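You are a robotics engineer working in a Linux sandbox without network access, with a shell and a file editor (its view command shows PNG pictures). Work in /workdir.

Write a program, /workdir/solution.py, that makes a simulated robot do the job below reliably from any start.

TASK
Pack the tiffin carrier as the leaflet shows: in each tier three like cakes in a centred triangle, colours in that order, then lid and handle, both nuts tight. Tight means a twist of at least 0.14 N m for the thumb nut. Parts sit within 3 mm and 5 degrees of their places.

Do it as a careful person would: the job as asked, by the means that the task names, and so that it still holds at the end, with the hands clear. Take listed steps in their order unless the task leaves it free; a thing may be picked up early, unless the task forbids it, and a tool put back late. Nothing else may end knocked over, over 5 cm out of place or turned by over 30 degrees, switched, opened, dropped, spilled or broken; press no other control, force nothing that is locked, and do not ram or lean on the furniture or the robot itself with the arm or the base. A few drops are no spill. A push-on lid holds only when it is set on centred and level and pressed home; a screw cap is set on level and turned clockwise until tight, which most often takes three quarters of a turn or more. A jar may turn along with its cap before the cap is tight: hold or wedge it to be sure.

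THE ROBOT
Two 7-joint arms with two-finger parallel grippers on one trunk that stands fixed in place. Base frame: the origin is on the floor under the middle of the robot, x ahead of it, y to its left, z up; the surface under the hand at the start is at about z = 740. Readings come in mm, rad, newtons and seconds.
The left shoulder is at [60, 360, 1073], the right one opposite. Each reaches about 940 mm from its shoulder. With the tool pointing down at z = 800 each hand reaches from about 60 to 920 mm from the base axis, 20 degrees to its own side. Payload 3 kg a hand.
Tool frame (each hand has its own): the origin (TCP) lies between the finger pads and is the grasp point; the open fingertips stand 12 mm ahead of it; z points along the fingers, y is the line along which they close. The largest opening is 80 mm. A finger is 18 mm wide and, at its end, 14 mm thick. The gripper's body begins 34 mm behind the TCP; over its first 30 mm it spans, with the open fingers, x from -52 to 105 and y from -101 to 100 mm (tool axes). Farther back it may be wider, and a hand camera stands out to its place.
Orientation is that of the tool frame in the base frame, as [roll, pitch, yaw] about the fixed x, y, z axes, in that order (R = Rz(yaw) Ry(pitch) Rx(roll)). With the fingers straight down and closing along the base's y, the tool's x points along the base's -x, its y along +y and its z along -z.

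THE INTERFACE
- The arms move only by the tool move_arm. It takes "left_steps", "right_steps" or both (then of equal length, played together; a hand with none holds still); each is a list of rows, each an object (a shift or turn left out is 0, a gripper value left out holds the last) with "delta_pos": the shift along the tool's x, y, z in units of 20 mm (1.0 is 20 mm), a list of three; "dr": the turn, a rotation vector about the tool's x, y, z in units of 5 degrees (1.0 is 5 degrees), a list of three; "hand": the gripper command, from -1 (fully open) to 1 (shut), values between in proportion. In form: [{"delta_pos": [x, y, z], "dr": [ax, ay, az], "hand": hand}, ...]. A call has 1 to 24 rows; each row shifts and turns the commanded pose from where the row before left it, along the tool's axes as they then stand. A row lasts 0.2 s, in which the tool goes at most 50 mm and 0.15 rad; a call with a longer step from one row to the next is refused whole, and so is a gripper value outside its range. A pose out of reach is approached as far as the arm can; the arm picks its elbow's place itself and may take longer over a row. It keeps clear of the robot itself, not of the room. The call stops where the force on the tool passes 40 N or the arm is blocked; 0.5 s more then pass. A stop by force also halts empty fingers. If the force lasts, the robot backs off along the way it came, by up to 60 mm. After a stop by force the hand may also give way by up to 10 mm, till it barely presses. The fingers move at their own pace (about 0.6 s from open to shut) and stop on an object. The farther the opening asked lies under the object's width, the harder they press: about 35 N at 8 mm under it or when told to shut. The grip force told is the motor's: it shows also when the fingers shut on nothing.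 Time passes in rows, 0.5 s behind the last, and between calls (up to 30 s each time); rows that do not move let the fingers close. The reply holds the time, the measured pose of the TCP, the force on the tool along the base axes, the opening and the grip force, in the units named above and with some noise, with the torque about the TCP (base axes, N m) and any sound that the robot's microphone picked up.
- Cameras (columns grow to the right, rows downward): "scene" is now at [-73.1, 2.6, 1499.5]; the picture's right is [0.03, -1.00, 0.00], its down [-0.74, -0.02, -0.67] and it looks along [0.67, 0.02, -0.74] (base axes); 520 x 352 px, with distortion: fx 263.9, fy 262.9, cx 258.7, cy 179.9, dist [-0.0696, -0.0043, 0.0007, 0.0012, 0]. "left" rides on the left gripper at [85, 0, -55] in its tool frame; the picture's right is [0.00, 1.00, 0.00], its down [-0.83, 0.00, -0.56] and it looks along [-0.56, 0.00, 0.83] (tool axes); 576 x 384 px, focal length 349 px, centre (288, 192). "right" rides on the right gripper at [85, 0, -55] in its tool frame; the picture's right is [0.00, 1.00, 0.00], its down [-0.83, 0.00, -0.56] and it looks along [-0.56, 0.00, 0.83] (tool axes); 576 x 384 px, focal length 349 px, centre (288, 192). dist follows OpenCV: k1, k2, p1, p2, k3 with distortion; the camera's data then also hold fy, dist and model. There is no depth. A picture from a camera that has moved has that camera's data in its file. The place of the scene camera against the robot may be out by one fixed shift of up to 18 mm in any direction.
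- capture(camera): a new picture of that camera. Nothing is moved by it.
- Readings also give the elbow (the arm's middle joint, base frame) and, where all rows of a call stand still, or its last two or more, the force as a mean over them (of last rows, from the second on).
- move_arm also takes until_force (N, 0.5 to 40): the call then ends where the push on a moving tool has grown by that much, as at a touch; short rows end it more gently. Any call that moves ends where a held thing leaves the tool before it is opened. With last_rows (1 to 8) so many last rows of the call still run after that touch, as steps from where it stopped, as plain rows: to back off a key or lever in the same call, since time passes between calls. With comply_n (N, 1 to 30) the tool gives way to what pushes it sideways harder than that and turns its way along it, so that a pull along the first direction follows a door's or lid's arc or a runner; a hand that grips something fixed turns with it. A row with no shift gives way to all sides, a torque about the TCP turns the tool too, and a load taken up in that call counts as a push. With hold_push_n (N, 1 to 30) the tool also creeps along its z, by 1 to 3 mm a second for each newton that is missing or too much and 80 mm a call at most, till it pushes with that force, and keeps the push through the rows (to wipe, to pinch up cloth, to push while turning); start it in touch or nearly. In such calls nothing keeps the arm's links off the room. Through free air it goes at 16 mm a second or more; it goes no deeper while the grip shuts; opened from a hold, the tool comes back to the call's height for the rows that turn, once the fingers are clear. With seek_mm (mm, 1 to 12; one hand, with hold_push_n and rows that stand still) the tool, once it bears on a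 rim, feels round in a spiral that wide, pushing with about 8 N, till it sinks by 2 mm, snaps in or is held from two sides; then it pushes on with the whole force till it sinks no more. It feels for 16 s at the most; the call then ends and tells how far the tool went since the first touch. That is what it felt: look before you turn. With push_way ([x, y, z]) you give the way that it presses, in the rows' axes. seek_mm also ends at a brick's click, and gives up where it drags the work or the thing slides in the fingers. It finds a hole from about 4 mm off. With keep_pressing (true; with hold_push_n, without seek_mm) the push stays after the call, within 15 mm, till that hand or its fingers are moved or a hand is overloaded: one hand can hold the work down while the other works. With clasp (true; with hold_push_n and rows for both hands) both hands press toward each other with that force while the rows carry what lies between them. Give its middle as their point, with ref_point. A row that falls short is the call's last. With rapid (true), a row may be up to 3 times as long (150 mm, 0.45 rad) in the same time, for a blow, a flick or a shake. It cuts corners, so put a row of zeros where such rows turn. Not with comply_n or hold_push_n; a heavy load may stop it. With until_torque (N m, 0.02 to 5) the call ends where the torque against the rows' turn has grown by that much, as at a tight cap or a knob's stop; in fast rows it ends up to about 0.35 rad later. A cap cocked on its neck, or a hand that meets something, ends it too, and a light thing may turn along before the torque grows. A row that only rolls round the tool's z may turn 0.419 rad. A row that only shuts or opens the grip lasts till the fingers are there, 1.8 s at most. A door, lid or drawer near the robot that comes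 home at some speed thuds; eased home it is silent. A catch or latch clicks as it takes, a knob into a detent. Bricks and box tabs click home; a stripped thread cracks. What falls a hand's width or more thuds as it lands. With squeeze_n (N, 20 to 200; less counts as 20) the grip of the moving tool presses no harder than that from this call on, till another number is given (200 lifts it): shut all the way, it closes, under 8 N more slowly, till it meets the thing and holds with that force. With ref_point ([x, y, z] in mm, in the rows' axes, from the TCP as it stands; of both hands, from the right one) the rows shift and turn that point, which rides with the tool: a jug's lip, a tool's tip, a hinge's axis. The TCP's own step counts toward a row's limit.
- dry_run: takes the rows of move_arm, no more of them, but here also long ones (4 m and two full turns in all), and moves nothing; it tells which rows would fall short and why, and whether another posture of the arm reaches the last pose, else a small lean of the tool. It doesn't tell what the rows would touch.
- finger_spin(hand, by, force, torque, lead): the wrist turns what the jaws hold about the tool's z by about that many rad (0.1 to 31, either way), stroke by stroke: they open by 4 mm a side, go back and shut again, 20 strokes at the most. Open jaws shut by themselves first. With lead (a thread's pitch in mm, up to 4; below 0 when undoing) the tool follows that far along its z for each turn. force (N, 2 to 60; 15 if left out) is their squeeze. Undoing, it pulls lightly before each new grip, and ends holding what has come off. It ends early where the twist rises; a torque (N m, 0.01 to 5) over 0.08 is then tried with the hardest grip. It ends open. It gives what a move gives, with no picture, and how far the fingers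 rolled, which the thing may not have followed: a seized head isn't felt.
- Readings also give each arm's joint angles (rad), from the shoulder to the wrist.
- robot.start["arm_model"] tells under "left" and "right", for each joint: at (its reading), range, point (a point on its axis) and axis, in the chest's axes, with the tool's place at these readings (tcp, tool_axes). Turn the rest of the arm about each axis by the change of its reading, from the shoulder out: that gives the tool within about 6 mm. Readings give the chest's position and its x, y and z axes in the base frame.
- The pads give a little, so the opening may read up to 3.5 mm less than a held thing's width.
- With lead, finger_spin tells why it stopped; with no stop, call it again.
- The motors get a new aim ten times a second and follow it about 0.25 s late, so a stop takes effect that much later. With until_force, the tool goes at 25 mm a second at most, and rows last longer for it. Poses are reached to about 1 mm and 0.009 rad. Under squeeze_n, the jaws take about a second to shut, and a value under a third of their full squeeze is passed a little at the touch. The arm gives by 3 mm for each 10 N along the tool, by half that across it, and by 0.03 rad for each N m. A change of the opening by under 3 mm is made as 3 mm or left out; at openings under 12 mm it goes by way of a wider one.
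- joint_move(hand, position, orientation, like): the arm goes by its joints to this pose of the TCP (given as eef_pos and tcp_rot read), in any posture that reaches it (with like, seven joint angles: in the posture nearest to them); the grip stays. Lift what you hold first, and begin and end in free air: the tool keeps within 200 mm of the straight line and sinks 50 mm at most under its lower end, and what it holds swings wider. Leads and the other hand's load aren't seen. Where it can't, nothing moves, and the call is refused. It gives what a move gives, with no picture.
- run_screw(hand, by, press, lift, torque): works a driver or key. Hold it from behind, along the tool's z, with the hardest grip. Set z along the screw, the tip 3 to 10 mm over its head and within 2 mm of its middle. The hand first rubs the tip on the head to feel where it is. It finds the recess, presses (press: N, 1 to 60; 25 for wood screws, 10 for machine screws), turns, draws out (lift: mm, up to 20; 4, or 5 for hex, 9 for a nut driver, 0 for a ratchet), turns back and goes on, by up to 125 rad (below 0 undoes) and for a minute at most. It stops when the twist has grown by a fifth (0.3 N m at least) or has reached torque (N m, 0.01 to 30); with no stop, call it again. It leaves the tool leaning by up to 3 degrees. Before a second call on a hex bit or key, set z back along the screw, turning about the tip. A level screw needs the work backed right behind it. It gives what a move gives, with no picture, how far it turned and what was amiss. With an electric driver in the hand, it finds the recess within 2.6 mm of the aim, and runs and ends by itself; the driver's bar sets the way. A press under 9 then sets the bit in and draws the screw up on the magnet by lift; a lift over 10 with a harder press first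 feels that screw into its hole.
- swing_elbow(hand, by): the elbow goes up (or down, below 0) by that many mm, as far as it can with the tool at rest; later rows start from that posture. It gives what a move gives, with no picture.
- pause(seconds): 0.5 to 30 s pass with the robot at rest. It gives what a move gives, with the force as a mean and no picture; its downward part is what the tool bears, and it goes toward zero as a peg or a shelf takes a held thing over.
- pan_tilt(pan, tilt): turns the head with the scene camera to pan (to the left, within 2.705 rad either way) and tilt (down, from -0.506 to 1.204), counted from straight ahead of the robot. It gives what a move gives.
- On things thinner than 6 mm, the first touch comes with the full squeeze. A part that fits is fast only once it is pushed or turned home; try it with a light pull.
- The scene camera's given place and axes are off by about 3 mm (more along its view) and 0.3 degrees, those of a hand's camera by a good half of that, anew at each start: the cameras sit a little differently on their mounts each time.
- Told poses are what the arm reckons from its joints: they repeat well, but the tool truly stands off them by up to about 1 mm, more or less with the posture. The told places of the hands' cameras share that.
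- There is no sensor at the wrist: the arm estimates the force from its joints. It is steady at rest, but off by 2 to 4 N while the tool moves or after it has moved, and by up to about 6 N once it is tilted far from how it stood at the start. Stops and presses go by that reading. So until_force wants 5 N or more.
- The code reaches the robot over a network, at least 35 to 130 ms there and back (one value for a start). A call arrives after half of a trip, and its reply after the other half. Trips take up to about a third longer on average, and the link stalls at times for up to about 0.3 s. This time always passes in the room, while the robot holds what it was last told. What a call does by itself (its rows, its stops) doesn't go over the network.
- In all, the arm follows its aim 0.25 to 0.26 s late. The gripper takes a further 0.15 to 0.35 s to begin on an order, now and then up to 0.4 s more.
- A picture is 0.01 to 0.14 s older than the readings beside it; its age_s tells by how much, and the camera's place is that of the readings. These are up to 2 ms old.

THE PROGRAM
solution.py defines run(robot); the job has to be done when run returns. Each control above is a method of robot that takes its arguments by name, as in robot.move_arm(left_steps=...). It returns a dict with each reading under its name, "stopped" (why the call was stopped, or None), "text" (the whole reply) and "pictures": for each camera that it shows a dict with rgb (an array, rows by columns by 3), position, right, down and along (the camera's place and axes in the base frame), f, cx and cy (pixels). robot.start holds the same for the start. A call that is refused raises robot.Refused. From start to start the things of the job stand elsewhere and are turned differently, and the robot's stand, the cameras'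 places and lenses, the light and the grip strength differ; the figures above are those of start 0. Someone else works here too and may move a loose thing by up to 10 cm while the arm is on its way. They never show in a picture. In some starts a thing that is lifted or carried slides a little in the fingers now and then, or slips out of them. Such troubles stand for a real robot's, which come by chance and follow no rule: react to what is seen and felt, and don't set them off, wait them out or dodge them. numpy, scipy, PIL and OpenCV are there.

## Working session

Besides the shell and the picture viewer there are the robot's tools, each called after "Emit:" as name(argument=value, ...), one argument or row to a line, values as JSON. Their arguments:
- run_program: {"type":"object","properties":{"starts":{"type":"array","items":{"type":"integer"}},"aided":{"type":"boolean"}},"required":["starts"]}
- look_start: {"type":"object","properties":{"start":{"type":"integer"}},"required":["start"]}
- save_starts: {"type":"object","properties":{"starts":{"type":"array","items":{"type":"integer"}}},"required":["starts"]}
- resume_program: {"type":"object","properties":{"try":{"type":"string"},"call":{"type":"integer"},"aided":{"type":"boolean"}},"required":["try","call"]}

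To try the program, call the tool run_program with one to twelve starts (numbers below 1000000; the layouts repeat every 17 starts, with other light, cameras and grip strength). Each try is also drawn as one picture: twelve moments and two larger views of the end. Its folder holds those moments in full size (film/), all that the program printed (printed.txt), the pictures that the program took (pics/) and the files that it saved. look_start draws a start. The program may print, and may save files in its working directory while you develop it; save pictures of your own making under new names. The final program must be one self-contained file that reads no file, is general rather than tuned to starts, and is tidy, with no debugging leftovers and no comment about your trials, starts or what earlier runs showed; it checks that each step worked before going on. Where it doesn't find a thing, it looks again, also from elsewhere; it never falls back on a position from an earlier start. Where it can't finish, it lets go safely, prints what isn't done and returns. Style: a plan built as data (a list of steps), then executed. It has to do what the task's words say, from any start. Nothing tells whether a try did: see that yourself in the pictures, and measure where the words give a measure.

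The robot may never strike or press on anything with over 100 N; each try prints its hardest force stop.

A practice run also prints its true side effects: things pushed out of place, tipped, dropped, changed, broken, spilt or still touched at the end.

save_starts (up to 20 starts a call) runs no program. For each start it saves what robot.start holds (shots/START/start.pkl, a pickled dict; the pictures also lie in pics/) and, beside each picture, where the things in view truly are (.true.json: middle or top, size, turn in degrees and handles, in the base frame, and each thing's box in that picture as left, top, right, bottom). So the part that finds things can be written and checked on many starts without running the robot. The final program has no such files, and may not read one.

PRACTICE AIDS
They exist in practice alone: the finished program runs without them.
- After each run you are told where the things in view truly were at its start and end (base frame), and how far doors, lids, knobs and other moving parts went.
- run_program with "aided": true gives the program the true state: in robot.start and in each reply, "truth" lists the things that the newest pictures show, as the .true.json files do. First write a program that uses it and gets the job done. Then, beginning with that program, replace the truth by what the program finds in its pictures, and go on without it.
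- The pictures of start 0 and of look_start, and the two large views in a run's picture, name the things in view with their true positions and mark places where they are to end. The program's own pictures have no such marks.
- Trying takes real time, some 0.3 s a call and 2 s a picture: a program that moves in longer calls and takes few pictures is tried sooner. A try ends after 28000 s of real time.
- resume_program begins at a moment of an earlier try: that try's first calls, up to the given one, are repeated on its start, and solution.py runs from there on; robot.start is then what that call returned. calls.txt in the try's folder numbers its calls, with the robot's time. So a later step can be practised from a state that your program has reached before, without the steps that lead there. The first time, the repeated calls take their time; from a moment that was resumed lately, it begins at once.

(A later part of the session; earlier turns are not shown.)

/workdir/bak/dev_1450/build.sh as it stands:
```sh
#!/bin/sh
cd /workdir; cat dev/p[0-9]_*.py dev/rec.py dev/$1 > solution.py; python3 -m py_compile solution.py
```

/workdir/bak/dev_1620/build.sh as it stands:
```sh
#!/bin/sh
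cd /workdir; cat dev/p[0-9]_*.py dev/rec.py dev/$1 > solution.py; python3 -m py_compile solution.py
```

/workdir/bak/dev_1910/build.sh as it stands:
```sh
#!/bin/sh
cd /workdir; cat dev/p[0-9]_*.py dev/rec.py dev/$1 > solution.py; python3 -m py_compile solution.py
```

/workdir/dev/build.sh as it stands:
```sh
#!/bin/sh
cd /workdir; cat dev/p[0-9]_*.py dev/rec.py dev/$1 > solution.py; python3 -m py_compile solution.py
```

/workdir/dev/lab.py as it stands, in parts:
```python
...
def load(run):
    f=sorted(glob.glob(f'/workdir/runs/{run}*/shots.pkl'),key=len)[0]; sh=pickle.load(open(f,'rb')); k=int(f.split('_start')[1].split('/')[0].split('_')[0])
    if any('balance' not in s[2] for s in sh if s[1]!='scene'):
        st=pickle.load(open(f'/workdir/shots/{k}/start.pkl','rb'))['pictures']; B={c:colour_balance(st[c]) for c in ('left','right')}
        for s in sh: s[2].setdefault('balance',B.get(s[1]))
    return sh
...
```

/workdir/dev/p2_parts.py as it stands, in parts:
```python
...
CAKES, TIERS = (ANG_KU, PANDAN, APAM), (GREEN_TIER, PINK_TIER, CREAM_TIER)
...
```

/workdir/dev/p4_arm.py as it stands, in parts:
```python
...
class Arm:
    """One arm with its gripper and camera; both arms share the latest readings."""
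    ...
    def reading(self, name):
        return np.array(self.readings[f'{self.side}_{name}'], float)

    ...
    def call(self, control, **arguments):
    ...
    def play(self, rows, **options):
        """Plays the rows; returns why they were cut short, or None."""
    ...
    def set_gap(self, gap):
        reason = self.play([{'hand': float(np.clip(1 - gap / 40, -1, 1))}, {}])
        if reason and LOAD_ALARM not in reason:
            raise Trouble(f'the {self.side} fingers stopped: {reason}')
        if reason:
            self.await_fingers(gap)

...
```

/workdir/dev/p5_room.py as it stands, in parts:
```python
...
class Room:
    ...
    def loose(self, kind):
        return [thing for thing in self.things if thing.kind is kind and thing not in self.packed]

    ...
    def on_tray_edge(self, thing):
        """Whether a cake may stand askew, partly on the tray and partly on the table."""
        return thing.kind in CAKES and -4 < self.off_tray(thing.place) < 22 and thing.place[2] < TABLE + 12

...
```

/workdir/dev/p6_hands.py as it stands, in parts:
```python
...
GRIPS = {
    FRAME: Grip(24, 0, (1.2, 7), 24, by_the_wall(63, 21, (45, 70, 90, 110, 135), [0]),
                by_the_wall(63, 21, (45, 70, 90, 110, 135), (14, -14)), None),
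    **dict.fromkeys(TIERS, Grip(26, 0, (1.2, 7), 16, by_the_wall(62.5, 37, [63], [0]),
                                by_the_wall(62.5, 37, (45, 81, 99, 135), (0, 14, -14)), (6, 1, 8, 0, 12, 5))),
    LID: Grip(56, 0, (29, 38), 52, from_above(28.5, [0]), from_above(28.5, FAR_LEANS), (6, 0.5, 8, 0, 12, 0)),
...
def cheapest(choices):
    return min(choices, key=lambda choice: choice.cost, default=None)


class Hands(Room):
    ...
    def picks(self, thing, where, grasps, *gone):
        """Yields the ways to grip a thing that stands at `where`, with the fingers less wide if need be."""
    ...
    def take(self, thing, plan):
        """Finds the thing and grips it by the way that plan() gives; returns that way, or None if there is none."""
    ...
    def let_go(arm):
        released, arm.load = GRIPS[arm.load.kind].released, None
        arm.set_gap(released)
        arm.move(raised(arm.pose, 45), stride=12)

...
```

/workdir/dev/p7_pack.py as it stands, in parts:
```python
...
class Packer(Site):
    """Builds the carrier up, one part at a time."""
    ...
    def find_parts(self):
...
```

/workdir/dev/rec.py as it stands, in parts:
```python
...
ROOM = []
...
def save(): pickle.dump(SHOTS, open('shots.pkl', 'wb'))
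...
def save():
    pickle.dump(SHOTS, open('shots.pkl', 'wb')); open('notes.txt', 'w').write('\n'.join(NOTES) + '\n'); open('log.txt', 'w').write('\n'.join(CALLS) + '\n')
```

```bash
cd /workdir; cat > tmp/t80.py <<'E'
import pickle,sys,numpy as np,cv2,glob
def shift(a,b,box):
    x0,x1,y0,y1=box
    t=b[y0:y1,x0:x1].astype(np.float32); s=a[y0:y1,x0-25:x1+25].astype(np.float32)
    r=cv2.matchTemplate(s,t,cv2.TM_CCOEFF_NORMED)[0]; k=int(np.clip(r.argmax(),1,len(r)-2))
    return k-25+0.5*(r[k+1]-r[k-1])/max(2*r[k]-r[k-1]-r[k+1],1e-6)
for f in sorted(glob.glob(f'/workdir/runs/{sys.argv[1]}*/out.pkl')):
    O=pickle.load(open(f,'rb')); print(f)
    for side,name,g,why,first,pics,last,dt in sorted(O,key=lambda o:(o[1],-o[2])):
        d=[(shift(p,pics[-1],(375,450,290,380))-shift(p,pics[-1],(126,201,290,380)))/3.75 for p in pics]
        print(side[0],name[:3],g,'!' if why else ' ','%.1f/%.1f'%first,' '.join('%4.1f'%(x) if abs(x)>.25 else '   .' for x in d[:-1]),'| %.1f/%.1f'%last,'%.1f'%dt)
cv2.imwrite('/workdir/tmp/s.png',pics[-1])
E
python3 tmp/t80.py 060
```

```text
/workdir/runs/060_start27/out.pkl
r gre 36   36.2/0.2    .    .    .    .    .    . | 36.2/0.2 1.9
r gre 36   36.0/0.0    .    .    .    .    .    . | 36.0/0.3 1.9
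r gre 36   36.0/0.0    .    .    .    .    .    . | 36.2/0.4 1.9
r gre 35.3   35.4/1.2    .    .    .    .    .    . | 35.2/0.9 1.9
r gre 35.3   35.2/0.8    .    .    .    .    .    . | 35.2/1.4 2.0
r gre 35.3   35.4/0.2    .    .    .    .    .    . | 35.2/0.4 1.9
r gre 34.6 ! 34.6/1.5    .    .    .    .    .    . | 34.6/1.6 1.9
r gre 34.6 ! 34.4/1.4    .    .    .    .    .    . | 34.4/1.3 1.9
r gre 34.6 ! 34.6/1.1    .    .    .    .    .    . | 34.6/1.3 1.9
r gre 34 ! 33.9/1.5    .    .    .    .    .    . | 33.9/1.7 1.9
r gre 34 ! 33.4/1.5    .    .    .    .    .    . | 33.4/1.5 2.0
r gre 34   30.4/24.5 -5.5 -7.0 -8.1 -1.7    .    . | 34.4/0.1 2.0
l red 36   36.2/0.3    .    .    .    .    .    . | 36.2/0.7 1.9
l red 36   36.2/0.6    .    .    .    .    .    . | 36.2/0.2 1.9
l red 36   36.0/0.3    .    .    .    .    .    . | 36.0/0.1 1.9
l red 35.3   35.2/0.8    .    .    .    .    .    . | 35.4/0.9 1.9
l red 35.3   35.4/0.4    .    .    .    .    .    . | 35.4/1.2 1.9
l red 35.3   35.2/0.7    .    .    .    .    .    . | 35.2/1.0 1.9
l red 34.6   34.6/1.5    .    .    .    .    .    . | 34.6/1.3 1.9
l red 34.6   34.6/1.2    .    .    .    .    .    . | 34.6/0.9 1.9
l red 34.6 ! 34.6/0.9    .    .    .    .    .    . | 34.6/1.4 1.9
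l red 34 ! 33.9/1.7    .    .    .    .    .    . | 33.9/2.0 1.9
l red 34 ! 33.9/1.5    .    .    .    .    .    . | 33.9/1.3 1.9
l red 34 ! 33.9/1.5    .    .    .    .    .    . | 33.9/1.1 1.9
r yel 36   36.2/0.9    .    .    .    .    .    . | 36.2/0.4 1.9
r yel 36   36.0/0.1    .    .    .    .    .    . | 36.0/0.3 1.9
r yel 36   35.8/0.1    .    .    .    .    .    . | 35.8/0.0 1.9
r yel 35.3   35.2/0.2    .    .    .    .    .    . | 35.2/0.4 1.9
r yel 35.3   35.0/0.2    .    .    .    .    .    . | 35.0/1.1 1.9
r yel 35.3   35.0/0.7    .    .    .    .    .    . | 35.0/0.7 1.9
r yel 34.6   34.4/0.7    .    .    .    .    .    . | 34.4/0.4 2.0
r yel 34.6 ! 34.4/0.8    .    .    .    .    .    . | 34.4/1.2 1.9
r yel 34.6   33.1/1.5    .    .    .    .    .    . | 33.0/1.7 1.9
r yel 34   33.1/2.5    .    .    .    .    .    . | 33.0/1.5 2.0
r yel 34   33.0/2.6    .    .    .    .    .    . | 32.6/2.7 1.9
r yel 34 ! 32.8/2.5    .    .    .    .    .    . | 32.6/2.3 2.0
/workdir/runs/060_start32/out.pkl
r gre 36   35.9/0.3    .    .    .    .    .    . | 35.9/0.6 1.9
r gre 36   36.4/0.1    .    .    .    .    .    . | 36.4/0.2 1.9
r gre 36   36.4/0.2    .    .    .    .    .    . | 36.4/0.1 2.2
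r gre 35.3   35.1/0.3    .    .    .    .    .    . | 35.1/0.8 1.9
r gre 35.3   33.8/2.1    .    .    .    .    .    . | 33.4/2.2 2.0
r gre 35.3   33.8/2.3    .    .    .    .    .    . | 33.8/1.6 2.1
r gre 34.6 ! 34.4/1.2    .    .    .    .    .    . | 34.4/0.8 2.0
r gre 34.6   33.3/2.5    .    .    .    .    .    . | 33.3/3.1 2.0
r gre 34.6 ! 28.3/13.3 -5.4    .    .    .    .    . | 34.9/0.5 2.0
r gre 34 ! 33.4/2.0    .    .    .    .    .    . | 33.4/2.1 2.0
r gre 34 ! 33.4/2.6    .    .    .    .    .    . | 33.4/2.1 1.9
r gre 34   32.5/3.1    .    .    .    .    .    . | 32.5/1.4 2.0
r red 36   36.0/0.0    .    .    .    .    .    . | 36.0/0.1 2.0
r red 36   36.1/0.0    .    .    .    .    .    . | 36.1/0.1 2.0
r red 36   35.9/0.0    .    .    .    .    .    . | 35.9/0.1 2.0
r red 35.3   35.1/0.3    .    .    .    .    .    . | 35.1/0.2 2.1
r red 35.3   35.2/0.2    .    .    .    .    .    . | 35.2/0.8 2.0
r red 35.3   35.1/0.5    .    .    .    .    .    . | 35.1/0.8 1.9
r red 34.6 ! 34.4/1.5    .    .    .    .    .    . | 34.4/1.2 1.9
r red 34.6   34.6/1.0    .    .    .    .    .    . | 34.6/0.5 2.0
r red 34.6 ! 34.4/0.9    .    .    .    .    .    . | 34.4/0.8 2.0
r red 34 ! 33.1/2.2    .    .    .    .    .    . | 33.1/2.8 2.0
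r red 34 ! 33.9/0.7    .    .    .    .    .    . | 33.9/1.5 2.0
r red 34   30.6/21.2 -4.9 -5.7 -0.4    .    .    . | 33.8/1.0 2.0
r yel 36   36.1/0.6    .    .    .    .    .    . | 36.1/0.1 2.0
r yel 36   36.1/0.4    .    .    .    .    .    . | 36.1/0.2 2.0
r yel 36   36.1/0.3    .    .    .    .    .    . | 36.1/1.2 1.9
r yel 35.3   35.2/0.8    .    .    .    .    .    . | 35.2/0.6 2.0
r yel 35.3   35.2/0.8    .    .    .    .    .    . | 35.2/1.4 1.9
r yel 35.3   35.2/1.0    .    .    .    .    .    . | 35.2/1.1 2.1
r yel 34.6 ! 34.6/1.3    .    .    .    .    .    . | 34.6/1.8 1.9
r yel 34.6   34.6/1.3    .    .    .    .    .    . | 34.6/1.5 1.9
r yel 34.6   34.6/0.6    .    .    .    .    .    . | 34.6/0.9 1.9
r yel 34   34.0/1.6    .    .    .    .    .    . | 34.0/1.9 1.9
r yel 34   34.0/1.5    .    .    .    .    .    . | 34.0/1.2 2.0
r yel 34   34.0/2.0    .    .    .    .    .    . | 34.0/1.2 1.9
/workdir/runs/060_start33/out.pkl
r gre 36   36.0/0.0    .    .    .    .    .    . | 36.0/0.1 1.7
r gre 36   36.0/0.0    .    .    .    .    .    . | 36.0/0.0 1.7
r gre 36   35.8/0.1    .    .    .    .    .    . | 35.8/0.1 1.8
r gre 35.3   35.2/0.3    .    .    .    .    .    . | 35.0/1.3 1.8
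r gre 35.3   35.0/0.5    .    .    .    .    .    . | 35.0/0.1 1.8
r gre 35.3   34.8/0.2    .    .    .    .    .    . | 34.8/0.1 1.8
r gre 34.6   34.5/0.8    .    .    .    .    .    . | 34.5/1.1 1.8
r gre 34.6   35.0/0.0    .    .    .    .    .    . | 35.0/0.1 1.8
r gre 34.6   34.8/0.0    .    .    .    .    .    . | 34.8/0.0 1.7
r gre 34   32.0/17.7 -0.8 -3.4 -4.6 -5.4 -5.7 -6.1 | 34.0/0.2 1.7
r gre 34   33.8/0.2    .    .    .    .    .    . | 33.8/0.1 1.8
r gre 34   34.0/0.5    .    .    .    .    .    . | 34.0/0.0 1.9
r red 36   36.2/0.3    .    .    .    .    .    . | 36.2/0.3 1.8
r red 36   36.5/0.1    .    .    .    .    .    . | 36.5/0.1 1.8
r red 36   36.5/0.6    .    .    .    .    .    . | 36.5/0.3 1.7
r red 35.3   32.5/17.1  1.3 -0.5 -1.7 -2.1 -2.6 -2.9 | 35.0/4.8 1.8
r red 35.3   35.8/0.0 -0.3 -0.3    .    .    .    . | 35.2/0.4 1.8
r red 35.3   32.5/17.1  2.6  0.4 -1.0 -1.6 -2.0 -2.1 | 35.5/0.6 1.8
r red 34.6 ! 30.0/12.1 -4.6 -5.1 -5.4 -5.6    .    . | 34.8/1.4 1.8
r red 34.6   35.0/1.0    .    .    .    .    .    . | 34.8/0.9 1.9
r red 34.6 ! 29.8/11.3 -5.6 -6.0 -6.2 -5.7    .    . | 34.5/2.3 1.7
r red 34   34.5/1.8    .    .    .    .    .    . | 34.2/1.6 1.8
r red 34   34.5/2.3  0.3    .    .    .    .    . | 34.2/0.7 1.8
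r red 34 ! 29.5/12.4 -5.5 -5.8 -2.8    .    .    . | 29.2/11.6 1.7
r yel 36   36.0/0.4    .    .    .    .    .    . | 36.0/0.7 1.7
r yel 36   36.2/0.8    .    .    .    .    .    . | 36.2/0.6 1.7
r yel 36   36.2/0.6    .    .    .    .    .    . | 36.2/0.2 1.7
r yel 35.3   35.5/0.5    .    .    .    .    .    . | 35.2/0.9 1.9
r yel 35.3   33.8/1.1    .    .    .    .    .    . | 33.8/1.5 1.9
r yel 35.3   33.8/1.7    .    .    .    .    .    . | 33.8/1.5 1.8
r yel 34.6   34.8/0.7    .    .    .    .    .    . | 34.8/1.2 1.8
r yel 34.6   34.5/1.3    .    .    .    .    .    . | 34.8/1.1 1.7
r yel 34.6   34.5/0.3    .    .    .    .    .    . | 34.8/0.8 1.7
r yel 34   34.2/1.8    .    .    .    .    .    . | 34.2/1.5 1.8
r yel 34   34.2/1.7    .    .    .    .    .    . | 34.2/0.9 1.8
r yel 34   34.2/1.2    .    .    .    .    .    . | 34.0/1.1 1.7
/workdir/runs/060_start58/out.pkl
r gre 36   34.6/1.1    .    .    .    .    .    . | 34.4/1.5 1.9
r gre 36   35.0/2.7  0.3    .    .    .    .    . | 34.4/1.2 1.9
r gre 36   35.1/2.3  0.5  0.3    .    .    .    . | 34.4/1.5 1.9
r gre 35.3 ! 30.2/9.6 -5.8 -6.2    .    .    .    . | 31.0/11.0 1.9
r gre 35.3   35.5/0.3  0.3  0.3  0.4  0.4  0.4  0.4 | 35.1/0.5 1.9
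r gre 35.3 ! 30.2/9.4 -6.1 -2.7    .    .    .    . | 35.1/1.3 1.9
r gre 34.6   35.0/1.3    .    .    .    .    .    . | 34.8/1.3 1.9
r gre 34.6   35.0/1.7    .    .    .    .    .    . | 34.8/1.0 1.8
r gre 34.6   35.0/1.4    .    .    .    .    .    . | 34.8/1.1 1.8
r gre 34   34.8/1.9    .    .    .    .    .    . | 34.4/1.5 1.9
r gre 34   34.6/1.4    .    .    .    .    .    . | 34.4/0.7 1.9
r gre 34   34.6/1.6    .    .    .    .    .    . | 34.4/1.0 1.9
r red 36   31.4/9.7 -5.2 -5.9 -6.3 -5.6    .    . | 36.3/0.9 1.9
r red 36   35.0/2.6  0.3    .    .    .    .    . | 34.4/1.1 2.0
r red 36   35.0/2.8  0.3    .    .    .    .    . | 34.4/1.2 1.9
r red 35.3 ! 30.0/8.9 -6.1 -1.3    .    .    .    . | 31.7/11.9 1.9
r red 35.3   35.5/0.2  0.6  0.7  0.7  0.7  0.5    . | 35.1/1.1 2.0
r red 35.3   35.5/0.6    .    .    .    .    .    . | 35.5/0.5 2.0
r red 34.6   34.8/1.6    .    .    .    .    .    . | 34.8/0.6 1.9
r red 34.6   35.0/1.6    .    .    .    .    .    . | 34.8/1.4 1.9
r red 34.6 ! 34.0/1.6    .    .    .    .    .    . | 34.0/1.8 1.9
r red 34   34.6/2.1    .    .    .    .    .    . | 34.4/1.5 1.9
r red 34   34.6/1.9    .    .    .    .    .    . | 34.4/1.3 1.9
r red 34 ! 32.3/3.9 -2.9 -3.0 -3.0 -3.1 -3.1    . | 29.8/10.5 1.9
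r yel 36   35.9/0.0    .    .    .    .    .    . | 35.9/0.0 1.9
r yel 36   35.9/0.0    .    .    .    .    .    . | 35.9/0.0 1.9
r yel 36   36.3/0.1    .    .    .    .    .    . | 36.3/0.1 1.9
r yel 35.3   35.3/0.4    .    .    .    .    .    . | 35.1/0.6 2.0
r yel 35.3   35.3/0.2    .    .    .    .    .    . | 35.1/0.4 1.9
r yel 35.3   35.3/0.0    .    .    .    .    .    . | 35.3/0.3 1.9
r yel 34.6   34.6/0.6    .    .    .    .    .    . | 34.6/1.0 1.9
r yel 34.6   34.8/1.2    .    .    .    .    .    . | 34.6/0.6 1.9
r yel 34.6   34.8/0.6    .    .    .    .    .    . | 34.8/0.8 1.8
r yel 34   34.4/0.9    .    .    .    .    .    . | 34.0/1.0 2.1
r yel 34   33.8/2.0  0.4  0.3    .    .    .    . | 33.2/1.8 1.8
r yel 34   34.4/1.4    .    .    .    .    .    . | 34.0/0.8 1.9
```

```bash
cd /workdir; cat > dev/e10.py <<'E'

def run(robot):
    H = Packer(robot); ROOM.append(H)
    H.find_parts()
    OUT = []
    P = {'A': ([52], [34, 34]), 'D': ([52], [34, 35.6]), 'B': ([52, 37.8], [34, 34]), 'C': ([52, 37.4], [35.3, 35.3]), 'E': ([52, 42], [34, 34]), 'F': ([52, 37.4], [35.3, 35.9]), 'G': ([62], [34, 34])}
    def series(arm, gap):
        thing = CUR[0]
        for rep in range(3):
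            for name, (before, rows) in P.items():
                for g in before: arm.set_gap(g)
                pre = (arm.gap, float(arm.reading('grip_force')))
                why = arm.play([{'hand': 1 - g / 40, 'delta_pos': [0, 0, 0.01 * (-1) ** k]} for k, g in enumerate(rows)])
                seq = [pre, (arm.gap, float(arm.reading('grip_force')))]
                for _ in range(2):
                    arm.call('pause', seconds=0.5); seq.append((arm.gap, float(arm.reading('grip_force'))))
                OUT.append((arm.side, thing.kind.name, id(thing) % 997, name, bool(why), seq))
    Arm.pinch = series
    H.check_grip = lambda arm: None
    CUR = [None]
    try:
        for kind in CAKES:
            done = 0
            for thing in H.loose(kind):
                CUR[0] = thing
                plan = lambda: cheapest(H.picks(thing, thing.pose, GRIPS[kind].fine[:1]))
                if done < 2 and plan() and plan().arm.side == 'right' and not H.on_tray_edge(thing):
                    way = H.take(thing, plan)
                    if way: H.let_go(way.arm); done += 1
    finally:
        save(); pickle.dump(OUT, open('out.pkl', 'wb'))
E
sh dev/build.sh e10.py
cat > tmp/t81.py <<'E'
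import pickle,sys,glob,collections
for f in sorted(glob.glob(f'/workdir/runs/{sys.argv[1]}*/out.pkl')):
    O=pickle.load(open(f,'rb')); print(f); T=collections.defaultdict(lambda:collections.defaultdict(list))
    for side,name,i,p,why,seq in O:
        lo=min(g for g,F in seq[1:]); hi=max(F for g,F in seq[1:])
        T[p][name[:3]+str(i)].append(('P%.0f'%hi if hi>4.5 else '%.1f'%seq[-1][0])+'!'*why+'/%.1f'%((seq[-1][1]+seq[-2][1])/2))
    for p,d in T.items(): print(' ',p,' | '.join(k[:3]+' '+' '.join(v) for k,v in d.items()))
E
```

```text
(no output)
```

Emit:
run_program(
  starts=[32,33,58],
  aided=true,
)

```text
start 32: the program ran to its end; ended at 742 s after 561 calls; force stops 0; side effects: none; picture: runs/061_start32/film.png
truly, at the start (base frame, mm): tiffin frame middle [740.0, 0.0, 830.0], turned -90.0 degrees; tiffin tier middle [823.0, 195.0, 763.0], turned 165.0 degrees; ang ku cake middle [860.0, -105.0, 751.0], turned 153.0 degrees; ang ku cake middle [544.0, -36.0, 751.0], turned -144.0 degrees; ang ku cake middle [529.0, -129.0, 751.0], turned -88.0 degrees; tiffin tier middle [838.0, -274.0, 763.0], turned -98.0 degrees; pandan cup cake middle [772.0, -140.0, 751.0], turned 100.0 degrees; pandan cup cake middle [590.0, -449.0, 756.0], turned -21.0 degrees; pandan cup cake middle [708.0, -458.0, 754.0], turned -119.0 degrees; tiffin tier middle [713.0, 437.0, 763.0], turned -42.0 degrees; apam cake middle [661.0, -163.0, 759.0], turned -55.0 degrees; apam cake middle [518.0, -194.0, 753.0], turned 67.0 degrees; apam cake middle [657.0, -282.0, 759.0], turned 88.0 degrees; tiffin lid middle [604.0, 230.0, 755.0], turned -91.0 degrees; tiffin handle middle [624.0, 51.0, 762.0], turned -77.0 degrees; thumb nut middle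 [874.0, 340.0, 747.0], turned -157.0 degrees
truly, at the end (base frame, mm): tiffin frame middle [740.0, 0.0, 830.0], turned -90.0 degrees; tiffin tier middle [823.0, 195.0, 763.0], turned 165.0 degrees; ang ku cake middle [860.0, -105.0, 751.0], turned 153.0 degrees; ang ku cake middle [543.0, -35.0, 751.0], turned -145.0 degrees; ang ku cake middle [529.0, -129.0, 751.0], turned -87.0 degrees; tiffin tier middle [838.0, -274.0, 763.0], turned -98.0 degrees; pandan cup cake middle [771.0, -140.0, 751.0], turned 101.0 degrees; pandan cup cake middle [590.0, -450.0, 756.0], turned -20.0 degrees; pandan cup cake middle [709.0, -459.0, 754.0], turned -119.0 degrees; tiffin tier middle [713.0, 437.0, 763.0], turned -42.0 degrees; apam cake middle [661.0, -163.0, 759.0], turned -54.0 degrees; apam cake middle [518.0, -194.0, 753.0], turned 67.0 degrees; apam cake middle [657.0, -282.0, 759.0], turned 88.0 degrees; tiffin lid middle [604.0, 230.0, 755.0], turned -91.0 degrees; tiffin handle middle [624.0, 51.0, 762.0], turned -77.0 degrees; thumb nut middle [874.0, 340.0, 747.0], turned -157.0 degrees

start 33: the program ran to its end; ended at 859 s after 659 calls; force stops 0; side effects: none; picture: runs/061_start33/film.png
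truly, at the start (base frame, mm): tiffin frame middle [602.0, 39.0, 830.0], turned -86.0 degrees; tiffin tier middle [655.0, 278.0, 763.0], turned -113.0 degrees; ang ku cake middle [737.0, -30.0, 751.0], turned -54.0 degrees; ang ku cake middle [518.0, -226.0, 757.0], turned 19.0 degrees; ang ku cake middle [545.0, -499.0, 751.0], turned -48.0 degrees; tiffin tier middle [685.0, -176.0, 763.0], turned 104.0 degrees; pandan cup cake middle [537.0, -290.0, 757.0], turned 164.0 degrees; pandan cup cake middle [612.0, -407.0, 751.0], turned 73.0 degrees; pandan cup cake middle [474.0, -79.0, 757.0], turned 119.0 degrees; tiffin tier middle [435.0, 445.0, 763.0], turned 15.0 degrees; apam cake middle [398.0, -397.0, 757.0], turned 41.0 degrees; apam cake middle [376.0, -63.0, 753.0], turned -58.0 degrees; apam cake middle [656.0, -332.0, 753.0], turned 41.0 degrees; tiffin lid middle [474.0, 246.0, 755.0], turned -88.0 degrees; tiffin handle middle [445.0, 67.0, 762.0], turned 50.0 degrees; thumb nut middle [813.0, 286.0, 747.0], turned -99.0 degrees
truly, at the end (base frame, mm): tiffin frame middle [602.0, 39.0, 830.0], turned -86.0 degrees; tiffin tier middle [655.0, 278.0, 763.0], turned -113.0 degrees; ang ku cake middle [737.0, -30.0, 751.0], turned -54.0 degrees; ang ku cake middle [517.0, -226.0, 757.0], turned 15.0 degrees; ang ku cake middle [544.0, -497.0, 751.0], turned -50.0 degrees; tiffin tier middle [685.0, -176.0, 763.0], turned 104.0 degrees; pandan cup cake middle [537.0, -290.0, 757.0], turned 164.0 degrees; pandan cup cake middle [611.0, -406.0, 751.0], turned 71.0 degrees; pandan cup cake middle [472.0, -79.0, 757.0], turned 120.0 degrees; tiffin tier middle [435.0, 445.0, 763.0], turned 15.0 degrees; apam cake middle [397.0, -397.0, 757.0], turned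 41.0 degrees; apam cake middle [375.0, -63.0, 753.0], turned -57.0 degrees; apam cake middle [655.0, -332.0, 753.0], turned 41.0 degrees; tiffin lid middle [474.0, 246.0, 755.0], turned -88.0 degrees; tiffin handle middle [445.0, 67.0, 762.0], turned 50.0 degrees; thumb nut middle [813.0, 286.0, 747.0], turned -99.0 degrees

start 58: the program ran to its end; ended at 851 s after 658 calls; force stops 0; side effects: none; picture: runs/061_start58/film.png
truly, at the start (base frame, mm): tiffin frame middle [708.0, 15.0, 830.0], turned -5.0 degrees; tiffin tier middle [683.0, 197.0, 763.0], turned -177.0 degrees; ang ku cake middle [529.0, -157.0, 757.0], turned 79.0 degrees; ang ku cake middle [723.0, -342.0, 751.0], turned 35.0 degrees; ang ku cake middle [417.0, -227.0, 751.0], turned 75.0 degrees; tiffin tier middle [755.0, -192.0, 763.0], turned 175.0 degrees; pandan cup cake middle [431.0, -337.0, 751.0], turned -153.0 degrees; pandan cup cake middle [443.0, -40.0, 751.0], turned -3.0 degrees; pandan cup cake middle [496.0, -307.0, 757.0], turned -69.0 degrees; tiffin tier middle [569.0, 528.0, 763.0], turned -27.0 degrees; apam cake middle [582.0, -262.0, 759.0], turned -163.0 degrees; apam cake middle [676.0, -418.0, 753.0], turned 179.0 degrees; apam cake middle [498.0, -399.0, 759.0], turned -59.0 degrees; tiffin lid middle [482.0, 315.0, 755.0], turned -171.0 degrees; tiffin handle middle [491.0, 104.0, 762.0], turned 92.0 degrees; thumb nut middle [784.0, 300.0, 747.0], turned 82.0 degrees
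truly, at the end (base frame, mm): tiffin frame middle [708.0, 15.0, 830.0], turned -5.0 degrees; tiffin tier middle [683.0, 197.0, 763.0], turned -177.0 degrees; ang ku cake middle [529.0, -156.0, 757.0], turned 85.0 degrees; ang ku cake middle [723.0, -342.0, 751.0], turned 35.0 degrees; ang ku cake middle [417.0, -227.0, 751.0], turned 75.0 degrees; tiffin tier middle [755.0, -192.0, 763.0], turned 175.0 degrees; pandan cup cake middle [431.0, -337.0, 751.0], turned -150.0 degrees; pandan cup cake middle [443.0, -40.0, 751.0], turned -3.0 degrees; pandan cup cake middle [496.0, -307.0, 757.0], turned -69.0 degrees; tiffin tier middle [569.0, 528.0, 763.0], turned -27.0 degrees; apam cake middle [582.0, -262.0, 759.0], turned -161.0 degrees; apam cake middle [676.0, -418.0, 753.0], turned -180.0 degrees; apam cake middle [498.0, -399.0, 759.0], turned -59.0 degrees; tiffin lid middle [482.0, 315.0, 755.0], turned -171.0 degrees; tiffin handle middle [491.0, 104.0, 762.0], turned 92.0 degrees; thumb nut middle [784.0, 300.0, 747.0], turned 82.0 degrees
```

```bash
cd /workdir; python3 tmp/t81.py 061
```

```text
/workdir/runs/061_start32/out.pkl
  A red 32.9!/2.1 34.0/1.3 33.6/0.7 | red P14!/1.4 P13!/1.2 32.9!/2.1 | gre 33.1!/2.5 34.0/0.1 34.2/0.4 | yel 33.4!/2.0 32.7/2.0 34.0!/0.9 | yel 34.2/1.5 34.0/0.9 34.0/0.5
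  D red 34.0/0.8 34.5/1.1 33.9/1.1 | red 34.6/1.1 36.1/0.1 36.1/0.1 | gre 34.5/1.1 34.0/0.3 34.4/0.2 | yel 34.8/1.1 34.0/1.1 36.1/0.1 | yel 34.9/1.3 35.9/0.2 35.7/0.1
  B red 32.9!/2.0 32.2/2.1 34.2/1.1 | red 34.0!/1.2 P13!/0.9 P13!/0.9 | gre P13!/6.2 34.2/0.4 34.4/0.0 | yel 33.1!/2.1 32.5/2.0 32.5/1.9 | yel P13!/1.1 32.5/2.1 33.9/1.0
  C red 36.9/0.1 34.6/1.3 34.6/1.0 | red 37.0/0.2 37.0/0.0 37.0/0.0 | gre 34.6/0.4 34.4/0.7 34.4/0.3 | yel 34.5/1.1 34.8/0.5 34.8/0.6 | yel 34.9/0.3 34.6/0.6 36.9/0.1
  E red 32.7!/2.6 33.9/1.2 33.9/1.2 | red P14!/1.2 32.9!/2.5 32.9!/1.7 | gre 33.8/0.6 34.4/0.4 35.1/0.1 | yel 34.0!/1.9 34.0!/0.8 34.0!/1.1 | yel 32.5/1.8 33.8/0.4 32.5/2.1
  F red 34.9/1.0 36.9/0.1 36.9/0.1 | red 37.0/0.1 34.9/0.4 36.9/0.1 | gre 34.6/0.2 34.4/0.4 34.2/0.3 | yel 37.0/0.1 37.0/0.1 37.0/0.1 | yel 34.6/0.3 34.9/0.5 34.6/0.7
  G red P13!/1.1 33.9/1.4 34.2/1.3 | red P13!/1.0 32.9!/2.1 P13!/1.5 | gre 33.9/0.8 35.1/0.0 34.4/0.5 | yel P14!/0.9 32.9!/1.8 32.7/2.1 | yel 33.8/0.9 33.9/1.1 33.9/0.6
/workdir/runs/061_start33/out.pkl
  A red 33.2!/1.3 33.2!/1.4 P10!/5.2 | red 34.2!/0.4 P16/8.1 33.2!/1.3 | gre 34.0/0.5 32.5/1.9 34.0/0.9 | gre 34.0/1.7 34.0/1.3 34.0/1.2 | yel 34.0/1.1 33.2!/1.6 33.5!/1.9 | yel 33.5!/1.6 33.5!/1.6 33.2!/2.1
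  D red 36.2/0.2 36.2/0.0 34.5/0.7 | red 36.2/0.1 36.0/0.0 34.5/0.6 | gre 36.2/0.1 35.8/0.1 36.0/0.0 | gre 35.8/0.4 34.5/1.1 35.8/0.3 | yel 34.5/1.5 36.5/0.1 36.8/0.1 | yel 36.5/0.1 35.8/0.1 36.5/0.1
  B red 33.2!/1.8 33.0!/1.6 P10!/2.1 | red P16/8.8 33.2!/1.7 34.0!/0.8 | gre 32.5/1.4 34.0/0.3 32.5/1.9 | gre 33.5!/1.5 34.0/1.4 P12!/6.2 | yel 34.2/1.7 33.5!/1.3 34.0/0.6 | yel 34.0!/1.6 P10!/0.8 34.0/1.2
  C red 34.5/0.5 34.5/0.7 35.0/0.4 | red 35.0/0.7 34.5/0.7 37.0/0.1 | gre 34.5/0.3 37.0/0.1 34.8/0.3 | gre 35.0/0.8 37.0/0.1 35.0/0.8 | yel 34.8!/1.2 34.8/0.8 34.5/0.9 | yel 34.5/1.1 34.5/0.8 34.5/1.1
  E red 34.0/1.0 P11!/5.9 33.0!/1.5 | red P11!/5.5 34.0!/1.1 33.2!/1.8 | gre 34.0/0.7 32.5/1.6 34.0/0.5 | gre 33.5!/1.9 33.5!/1.9 32.0!/1.9 | yel P10!/1.3 34.0/1.4 33.5!/1.6 | yel 34.0!/1.0 34.0/1.4 33.5!/1.8
  F red 37.0/0.1 34.8/0.5 37.0/0.0 | red 34.5/0.6 37.0/0.1 34.5/0.3 | gre 37.0/0.0 34.5/0.1 37.0/0.0 | gre 35.0/0.9 34.8/0.6 35.0/0.4 | yel 34.5/0.6 34.5/0.8 34.8/0.5 | yel 37.0/0.1 34.5/1.1 34.8/0.8
  G red 33.0!/1.8 34.0/0.8 P11!/0.9 | red 34.0/1.2 33.2!/1.5 34.0!/0.9 | gre 34.0/0.6 34.0/0.8 32.5/1.1 | gre 33.5!/1.8 33.5!/1.8 33.5!/1.6 | yel 34.0!/1.7 34.0!/1.2 33.2!/1.4 | yel 33.0!/2.3 34.0!/1.2 33.5!/1.6
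/workdir/runs/061_start58/out.pkl
  A red 33.6!/1.5 33.2!/1.8 P19/9.6 | red P10!/1.1 34.2/0.8 33.1!/1.6 | gre P10!/1.0 34.4/1.3 34.4/1.5 | gre 33.4!/1.2 33.4!/1.4 33.6!/1.8 | yel 34.0/0.6 33.2!/1.4 33.2!/1.6 | yel 33.4!/1.5 34.0/0.9 33.6!/1.6
  D red 34.0/1.1 36.7/0.1 34.4/0.6 | red 34.4/0.6 36.7/0.1 34.6/1.2 | gre 36.9/0.1 33.8/1.6 36.7/0.1 | gre 36.5/0.1 36.9/0.1 34.2/1.2 | yel 35.9/0.3 35.9/0.8 35.9/0.1 | yel 36.5/0.2 34.6/0.8 34.0/1.1
  B red P10!/7.5 34.0!/0.7 P9!/0.6 | red 33.2!/1.2 34.0/0.9 34.0/1.1 | gre 34.4/0.9 34.4/1.0 34.2/1.0 | gre 33.4/1.0 34.4/1.4 33.6!/1.7 | yel P11!/1.2 33.2!/1.9 33.4/1.7 | yel 33.6/1.5 33.6/1.2 33.6!/1.5
  C red 34.6/0.5 37.0/0.1 35.1/0.8 | red 34.6/1.2 37.0/0.1 37.0/0.2 | gre 34.8!/1.1 34.8/0.9 34.8!/0.6 | gre 34.8/0.9 34.8/0.9 35.0/0.8 | yel 37.0/0.1 34.6/0.7 34.8/0.3 | yel 35.0/0.8 35.0/0.3 35.0/0.6
  E red 34.0/1.3 33.2!/1.6 33.2!/1.9 | red 34.0/0.8 P11/0.5 33.1!/1.0 | gre 34.4/1.1 34.4/1.5 34.2/0.7 | gre 34.2/1.1 34.2/1.1 33.6!/1.4 | yel 33.2!/1.4 34.0/0.7 34.4/1.1 | yel 33.6!/1.1 34.4/0.7 P11!/0.2
  F red 37.0/0.1 34.6/0.8 34.8/1.1 | red 37.0/0.0 34.8/0.9 37.0/0.1 | gre 36.1/0.6 36.3/0.3 36.3/0.4 | gre 34.6/0.8 34.6/0.9 35.0/0.6 | yel 34.6/0.8 34.6/1.0 34.6/0.7 | yel 35.0/1.1 34.8/0.9 35.0/0.9
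  G red 33.2!/1.5 33.2!/0.9 34.4/0.9 | red P10!/0.8 34.2/0.6 P10!/4.8 | gre 33.6!/1.6 33.6!/1.4 P10!/1.1 | gre 34.0/1.3 34.2/1.1 33.6!/1.4 | yel 34.0/1.1 34.0/1.1 34.2/0.9 | yel 33.4!/1.6 34.2/1.2 34.4/1.1
```

```bash
cd /workdir; python3 - <<'E'
import pickle,glob,collections,numpy as np
for p in 'CF':
  print(p)
  for f in sorted(glob.glob('runs/061*/out.pkl')):
    T=collections.defaultdict(list)
    for side,name,i,q,why,seq in pickle.load(open(f,'rb')):
        if q==p: T[seq[0][0]].append('%.1f'%seq[-1][0]+'!'*why)
    print(' ',f[5:16],{k:' '.join(v) for k,v in sorted(T.items())})
n=collections.Counter()
for f in sorted(glob.glob('runs/061*/out.pkl')):
    for side,name,i,q,why,seq in pickle.load(open(f,'rb')):
        if seq[-1][0]<35.3 or max(F for g,F in seq[1:])>4.5:
            n[q,'all']+=1; n[q,'pulse']+=max(F for g,F in seq[1:])>4.5; n[q,'alarm']+=why
print({q:(n[q,'all'],n[q,'alarm'],n[q,'pulse']) for q in 'ABCDEFG'})
E
cat tmp/ed.py
```

```text
C
  061_start32 {36.9: '36.9 36.9', 37.0: '37.0 37.0 37.0', 37.2: '34.6 34.4 34.5', 37.4: '34.6 34.4', 37.5: '34.6 34.6', 37.6: '34.8 34.8', 37.8: '34.9'}
  061_start33 {37.0: '34.5 37.0 37.0 37.0 34.5 34.5 34.5', 37.2: '34.5 34.5 34.8! 34.5', 37.5: '34.5 34.8 35.0 34.8', 37.8: '35.0 35.0 35.0'}
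  061_start58 {37.0: '37.0 37.0 37.0 37.0', 37.2: '34.6 34.6 34.8! 34.8! 34.8 34.6', 37.4: '34.8 34.8 34.8', 37.6: '35.1 35.0 35.0 35.0 35.0'}
F
  061_start32 {36.9: '36.9 36.9 36.9', 37.0: '37.0 34.2 37.0 37.0 37.0', 37.4: '34.4', 37.5: '34.6 34.6', 37.6: '34.9 34.6', 37.8: '34.9 34.9'}
  061_start33 {37.0: '37.0 37.0 37.0 37.0 37.0 34.5 37.0 34.5', 37.2: '34.5 34.5 34.5', 37.5: '34.8 34.5 35.0 34.8 34.8 34.8', 37.8: '35.0'}
  061_start58 {37.0: '37.0 37.0 37.0 34.6', 37.2: '34.6 34.8 34.8 36.1 36.3 36.3 34.6 34.6 34.6 34.6 34.8', 37.4: '35.0', 37.6: '35.0 35.0'}
{'A': (51, 29, 7), 'B': (51, 25, 11), 'C': (39, 3, 0), 'D': (22, 0, 0), 'E': (51, 26, 6), 'F': (32, 0, 0), 'G': (51, 28, 8)}
def sub(f,a,b):
    f='/workdir/dev/'+f; s=open(f).read(); assert s.count(a)==1,(f,a[:60],s.count(a)); open(f,'w').write(s.replace(a,b))
def between(f,a,z,b):
    f='/workdir/dev/'+f; s=open(f).read(); assert s.count(a)==1,(f,a[:60],s.count(a)); i=s.index(a); j=s.index(z,i+1) if z else len(s); open(f,'w').write(s[:i]+b+s[j:])
```

```bash
cd /workdir; grep -v "^        " runs/059_start71/notes.txt | cut -c1-190 | head -50; cat tmp/t73.py; sed -n 1,40p tmp/t26.py
```

```text
[12] 54s l mount gap 80.0 grip 0.0 Fz 1.0 [-0.9   0.25  1.37  0.03  0.12  0.25]
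[17] 80s r mount gap 80.0 grip 0.0 Fz 2.1 [ 1.93  0.15 -1.61  0.01 -0.02  0.02]
[20] 129s r under gap 25.7 grip 0.0 Fz 0.5 pink tier [ 850.33 -153.91  740.  ] yaw -7.3 in hand [  0.29 -61.84  87.3 ] tilt 0.0 sup 0.99/1982
[20] 136s r taken gap 2.6 grip 34.1 Fz 1.1 pink tier [ 850.45 -153.79  740.  ] yaw -7.3 in hand [  0.27 -62.64  36.76] tilt 0.1 sup 0.99/1982
[22] 170s l under gap 24.2 grip 0.1 Fz 1.9 frame [762.43  91.91 740.  ] yaw 91.6 in hand [-0.45 62.71 70.66] tilt 0.1 sup 0.94/2323
[22] 177s l taken gap 4.1 grip 33.8 Fz 1.6 frame [762.67  91.09 740.  ] yaw 91.8 in hand [ 0.42 62.62 20.7 ] tilt 0.2 sup 0.94/2323
[26] 219s l under gap 44.0 grip 0.0 Fz 0.0 thumb nut [899.64 167.74 740.  ] yaw -0.0 in hand [-36.87  -0.32  58.05] tilt 0.0 sup 1.00/228
[26] 225s l taken gap 24.9 grip 34.1 Fz -0.8 thumb nut [899.43 167.33 740.  ] yaw -0.0 in hand [-7.94 -0.34 16.43] tilt 0.0 sup 1.00/228
[28] 263s r under gap 24.4 grip 0.0 Fz 1.6 frame [781.36 -28.66 740.  ] yaw 92.6 in hand [ -0.29 -62.1   70.72] tilt 0.1 sup 0.94/2323
TROUBLE 268.2 the fingers met something above the frame
[38] 319s r under gap 23.8 grip 0.0 Fz 0.6 frame [781.91 -28.91 740.  ] yaw 92.8 in hand [  0.13 -62.5   71.45] tilt 0.0 sup 0.90/1102
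[38] 326s r taken gap 4.2 grip 33.9 Fz 2.2 frame [782.05 -28.72 740.  ] yaw 93.2 in hand [ -0.23 -63.45  21.65] tilt 0.1 sup 0.90/1102
TROUBLE 353.3 there is no way to fetch the green cake
[52] 408s l under gap 80.0 grip 0.0 Fz 1.2 handle [616.51  95.68 740.  ] yaw 91.2 in hand [-0.18 -0.04 77.  ] tilt 0.0 sup 0.97/940
[52] 415s l taken gap 74.0 grip 34.2 Fz 1.1 handle [616.71  95.27 740.  ] yaw 91.2 in hand [-0.32  0.52 26.8 ] tilt 0.1 sup 0.97/940
[55] 450s l under gap 52.0 grip 0.1 Fz -0.8 green cake [874.73  20.51 740.  ] yaw -0.0 in hand [-48.61  -0.9   54.87] tilt 0.0 sup 0.95/277
[55] 459s l taken gap 34.4 grip 1.8 Fz 1.0 green cake [873.19  20.79 740.  ] yaw -0.0 in hand [-13.45  -0.05  19.03] tilt 0.0 sup 0.95/277
[57] 501s r under gap 23.8 grip 0.0 Fz 0.3 frame [ 781.72 -106.34  740.  ] yaw 49.3 in hand [  0.11 -63.37  71.17] tilt 0.1 sup 0.90/1254
[57] 508s r taken gap 4.1 grip 34.0 Fz 1.4 frame [ 781.84 -106.66  740.  ] yaw 49.3 in hand [ -0.39 -62.6   21.14] tilt 0.1 sup 0.90/1254
[63] 549s l mount gap 80.0 grip 0.0 Fz 0.3 [-0.9  -0.2   1.92  0.04  0.14  0.11]
[68] 575s r mount gap 79.8 grip 0.1 Fz 1.8 [ 1.54  0.46 -2.48 -0.03  0.16  0.18]
[68] 575s l fill gap 80.0 grip 0.0 Fz 1.4 green tier
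[68] 575s l staging gap 80.0 grip 0.0 Fz 1.4 green tier [810.69 325.83 740.  ] yaw 4.0  tilt 0.0 sup 0.98/998
TROUBLE 590.8 there is no way to fetch the green tier
[82] 680s l mount gap 80.0 grip 0.1 Fz 0.4 [-0.71 -0.29  2.21  0.03  0.08  0.03]
[87] 724s r mount gap 79.8 grip 0.1 Fz 0.5 [ 1.64  0.56 -2.39 -0.06  0.14  0.27]
[87] 724s l fill gap 80.0 grip 0.0 Fz -0.3 green tier
[87] 724s l staging gap 80.0 grip 0.0 Fz -0.3 green tier [810.5  326.13 740.  ] yaw 4.1  tilt 0.0 sup 0.98/994
TROUBLE 743.1 there is no way to fetch the green tier
[101] 850s l mount gap 80.0 grip 0.2 Fz 0.6 [-0.75 -0.56  2.21  0.03  0.08  0.  ]
[106] 877s r mount gap 79.8 grip 0.1 Fz 0.2 [ 1.46  0.63 -2.3  -0.04  0.16  0.29]
[106] 877s l fill gap 80.0 grip 0.0 Fz 0.1 green tier
[106] 877s l staging gap 80.0 grip 0.0 Fz 0.1 green tier [810.77 326.56 740.  ] yaw 4.2  tilt 0.0 sup 0.99/997
TROUBLE 894.3 there is no way to fetch the green tier
[120] 975s l mount gap 80.0 grip 0.0 Fz 0.7 [-0.87 -0.43  2.06  0.04  0.12 -0.03]
[125] 1009s r mount gap 79.8 grip 0.0 Fz 1.1 [ 1.53  0.66 -2.18 -0.04  0.16  0.3 ]
[125] 1009s l fill gap 80.0 grip 0.0 Fz 0.7 green tier
[125] 1009s l staging gap 80.0 grip 0.0 Fz 0.7 green tier [810.79 326.56 740.  ] yaw 4.2  tilt 0.0 sup 0.98/997
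TROUBLE 1026.6 there is no way to fetch the green tier
[139] 1090s l mount gap 80.0 grip 0.0 Fz 0.3 [-0.62 -0.36  2.39  0.03  0.06  0.03]
[144] 1137s r mount gap 79.8 grip 0.0 Fz 0.8 [ 1.51  0.76 -2.19 -0.08  0.15  0.3 ]
[144] 1137s l fill gap 80.0 grip 0.1 Fz 1.7 green tier
[144] 1137s l staging gap 80.0 grip 0.1 Fz 1.7 green tier [810.77 326.43 740.  ] yaw 4.2  tilt 0.0 sup 0.98/991
TROUBLE 1154.3 there is no way to fetch the green tier
[158] 1245s l mount gap 80.0 grip 0.1 Fz 0.8 [-0.66 -0.34  2.29  0.03  0.06  0.03]
[163] 1270s r mount gap 79.8 grip 0.1 Fz 1.0 [ 1.49  0.72 -2.49 -0.05  0.16  0.32]
[163] 1270s l fill gap 80.0 grip 0.0 Fz 2.6 green tier
[163] 1270s l staging gap 80.0 grip 0.0 Fz 2.6 green tier [810.75 326.67 740.  ] yaw 4.2  tilt 0.0 sup 0.98/998
TROUBLE 1288.3 there is no way to fetch the green tier
[177] 1384s l mount gap 80.0 grip 0.0 Fz 1.9 [-0.8  -0.84  2.05  0.07  0.   -0.08]
exec(open('/workdir/tmp/t26.py').read().split("if __name__")[0])
sh=load('055_start37')
for i,s in enumerate(sh):
    r=s[2]; f=[p for n,p,k,h in r['things'] if n=='frame']
    if f and i in (8,9,18,21,22,23,24,35,36,44,45,46,47,53,54,62,63,88,89,90,97,98,99): print(i,int(r['state']['time']),s[1],place_of(f[0]),round(yaw_of(f[0]),1),[ (t['centre'],t['yaw']) for t in r.get('truth',[]) if 'frame' in t['name']])
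print(len(sh))
ims=[]
for i in (8,35,53):
    b=Bot(sh[i][2]['state']); b.check=False; H=Sim(b); H.robot=b; b.H=H; H.table_top=make(3).table_top
    H.things=[Thing(KINDS[n],p) for n,p,pk,h in sh[i][2]['things']]
    ims.append(plan_img(H))
tile(ims,2)
exec(open('/workdir/dev/sim.py').read())
def failed(k):
    H=make(k) if k<17 else random_layout(k); H.things=[]
    for n,p,pk in pickle.load(open(f'/workdir/tmp/fail{k}.pkl','rb')):
        H.things.append(Thing(KINDS[n],p)); 
        if pk: H.packed.append(H.things[-1])
    return H
def plan_img(H):
    im=np.full((380,650,3),255,np.uint8); f=lambda p:(int((650-p[1])/2),int((1130-p[0])/2))
    cv2.polylines(im,[np.int32([f(p) for p in H.table_top.reshape(-1,2)])],True,(0,0,0))
    col={'red':(0,0,255),'green':(0,160,0),'yellow':(0,200,220),'pink':(200,120,255),'cream':(120,200,220),'tray':(200,255,200),'thumb':(0,100,160)}
    for t in H.things:
        for p in t.skin: cv2.circle(im,f(p),1,col.get(t.kind.name.split()[0],(90,90,90)),-1)
    return im
if __name__=='__main__':
  ims=[]
  for k,name,xy in eval(sys.argv[1]):
    H=failed(k); t=min(H.loose(KINDS[name]),key=lambda t:norm(t.place[:2]-xy)); g=GRIPS[t.kind]; cloud=H.cloud(t); ims.append(plan_img(H))
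    print(k,name,'yaw %.0f'%yaw_of(t.pose),'frame',H.one(FRAME).place,'leaflet',H.one(LEAFLET).place,'spots',[len(list(H.free_spots(t,a))) for a in ([H.nearest_arm(t.place)],H.arms)], 'picks',len(list(H.picks(t,t.pose,g.fine+g.rough))))
    for arm in H.arms:
        R=[]
        for gi,grasp in enumerate(g.fine+g.rough):
            for turn in range(0,360,t.kind.period or 10):
                tool=t.pose@pose(yaw=turn)@grasp; e=min(arm.ease(tool),arm.ease(raised(tool,60)))
                if e>-15:
                    w=min(H.others(t),key=lambda o:H.clearance(arm,tool,g.opened,o.skin,12))
                    R.append((min(e-5,H.clearance(arm,tool,g.opened,cloud,12)),gi,round(wrap(heading_of(tool))),round(tilt_of(tool)),round(e),round(arm.forearm_clearance(tool,cloud),1) ,w.kind.name))
        print('   ',arm.side,str([(round(r[0],1),*r[1:]) for r in sorted(R)[::-1][:4]]).replace('np.float64',''))
  tile(ims,2)
```

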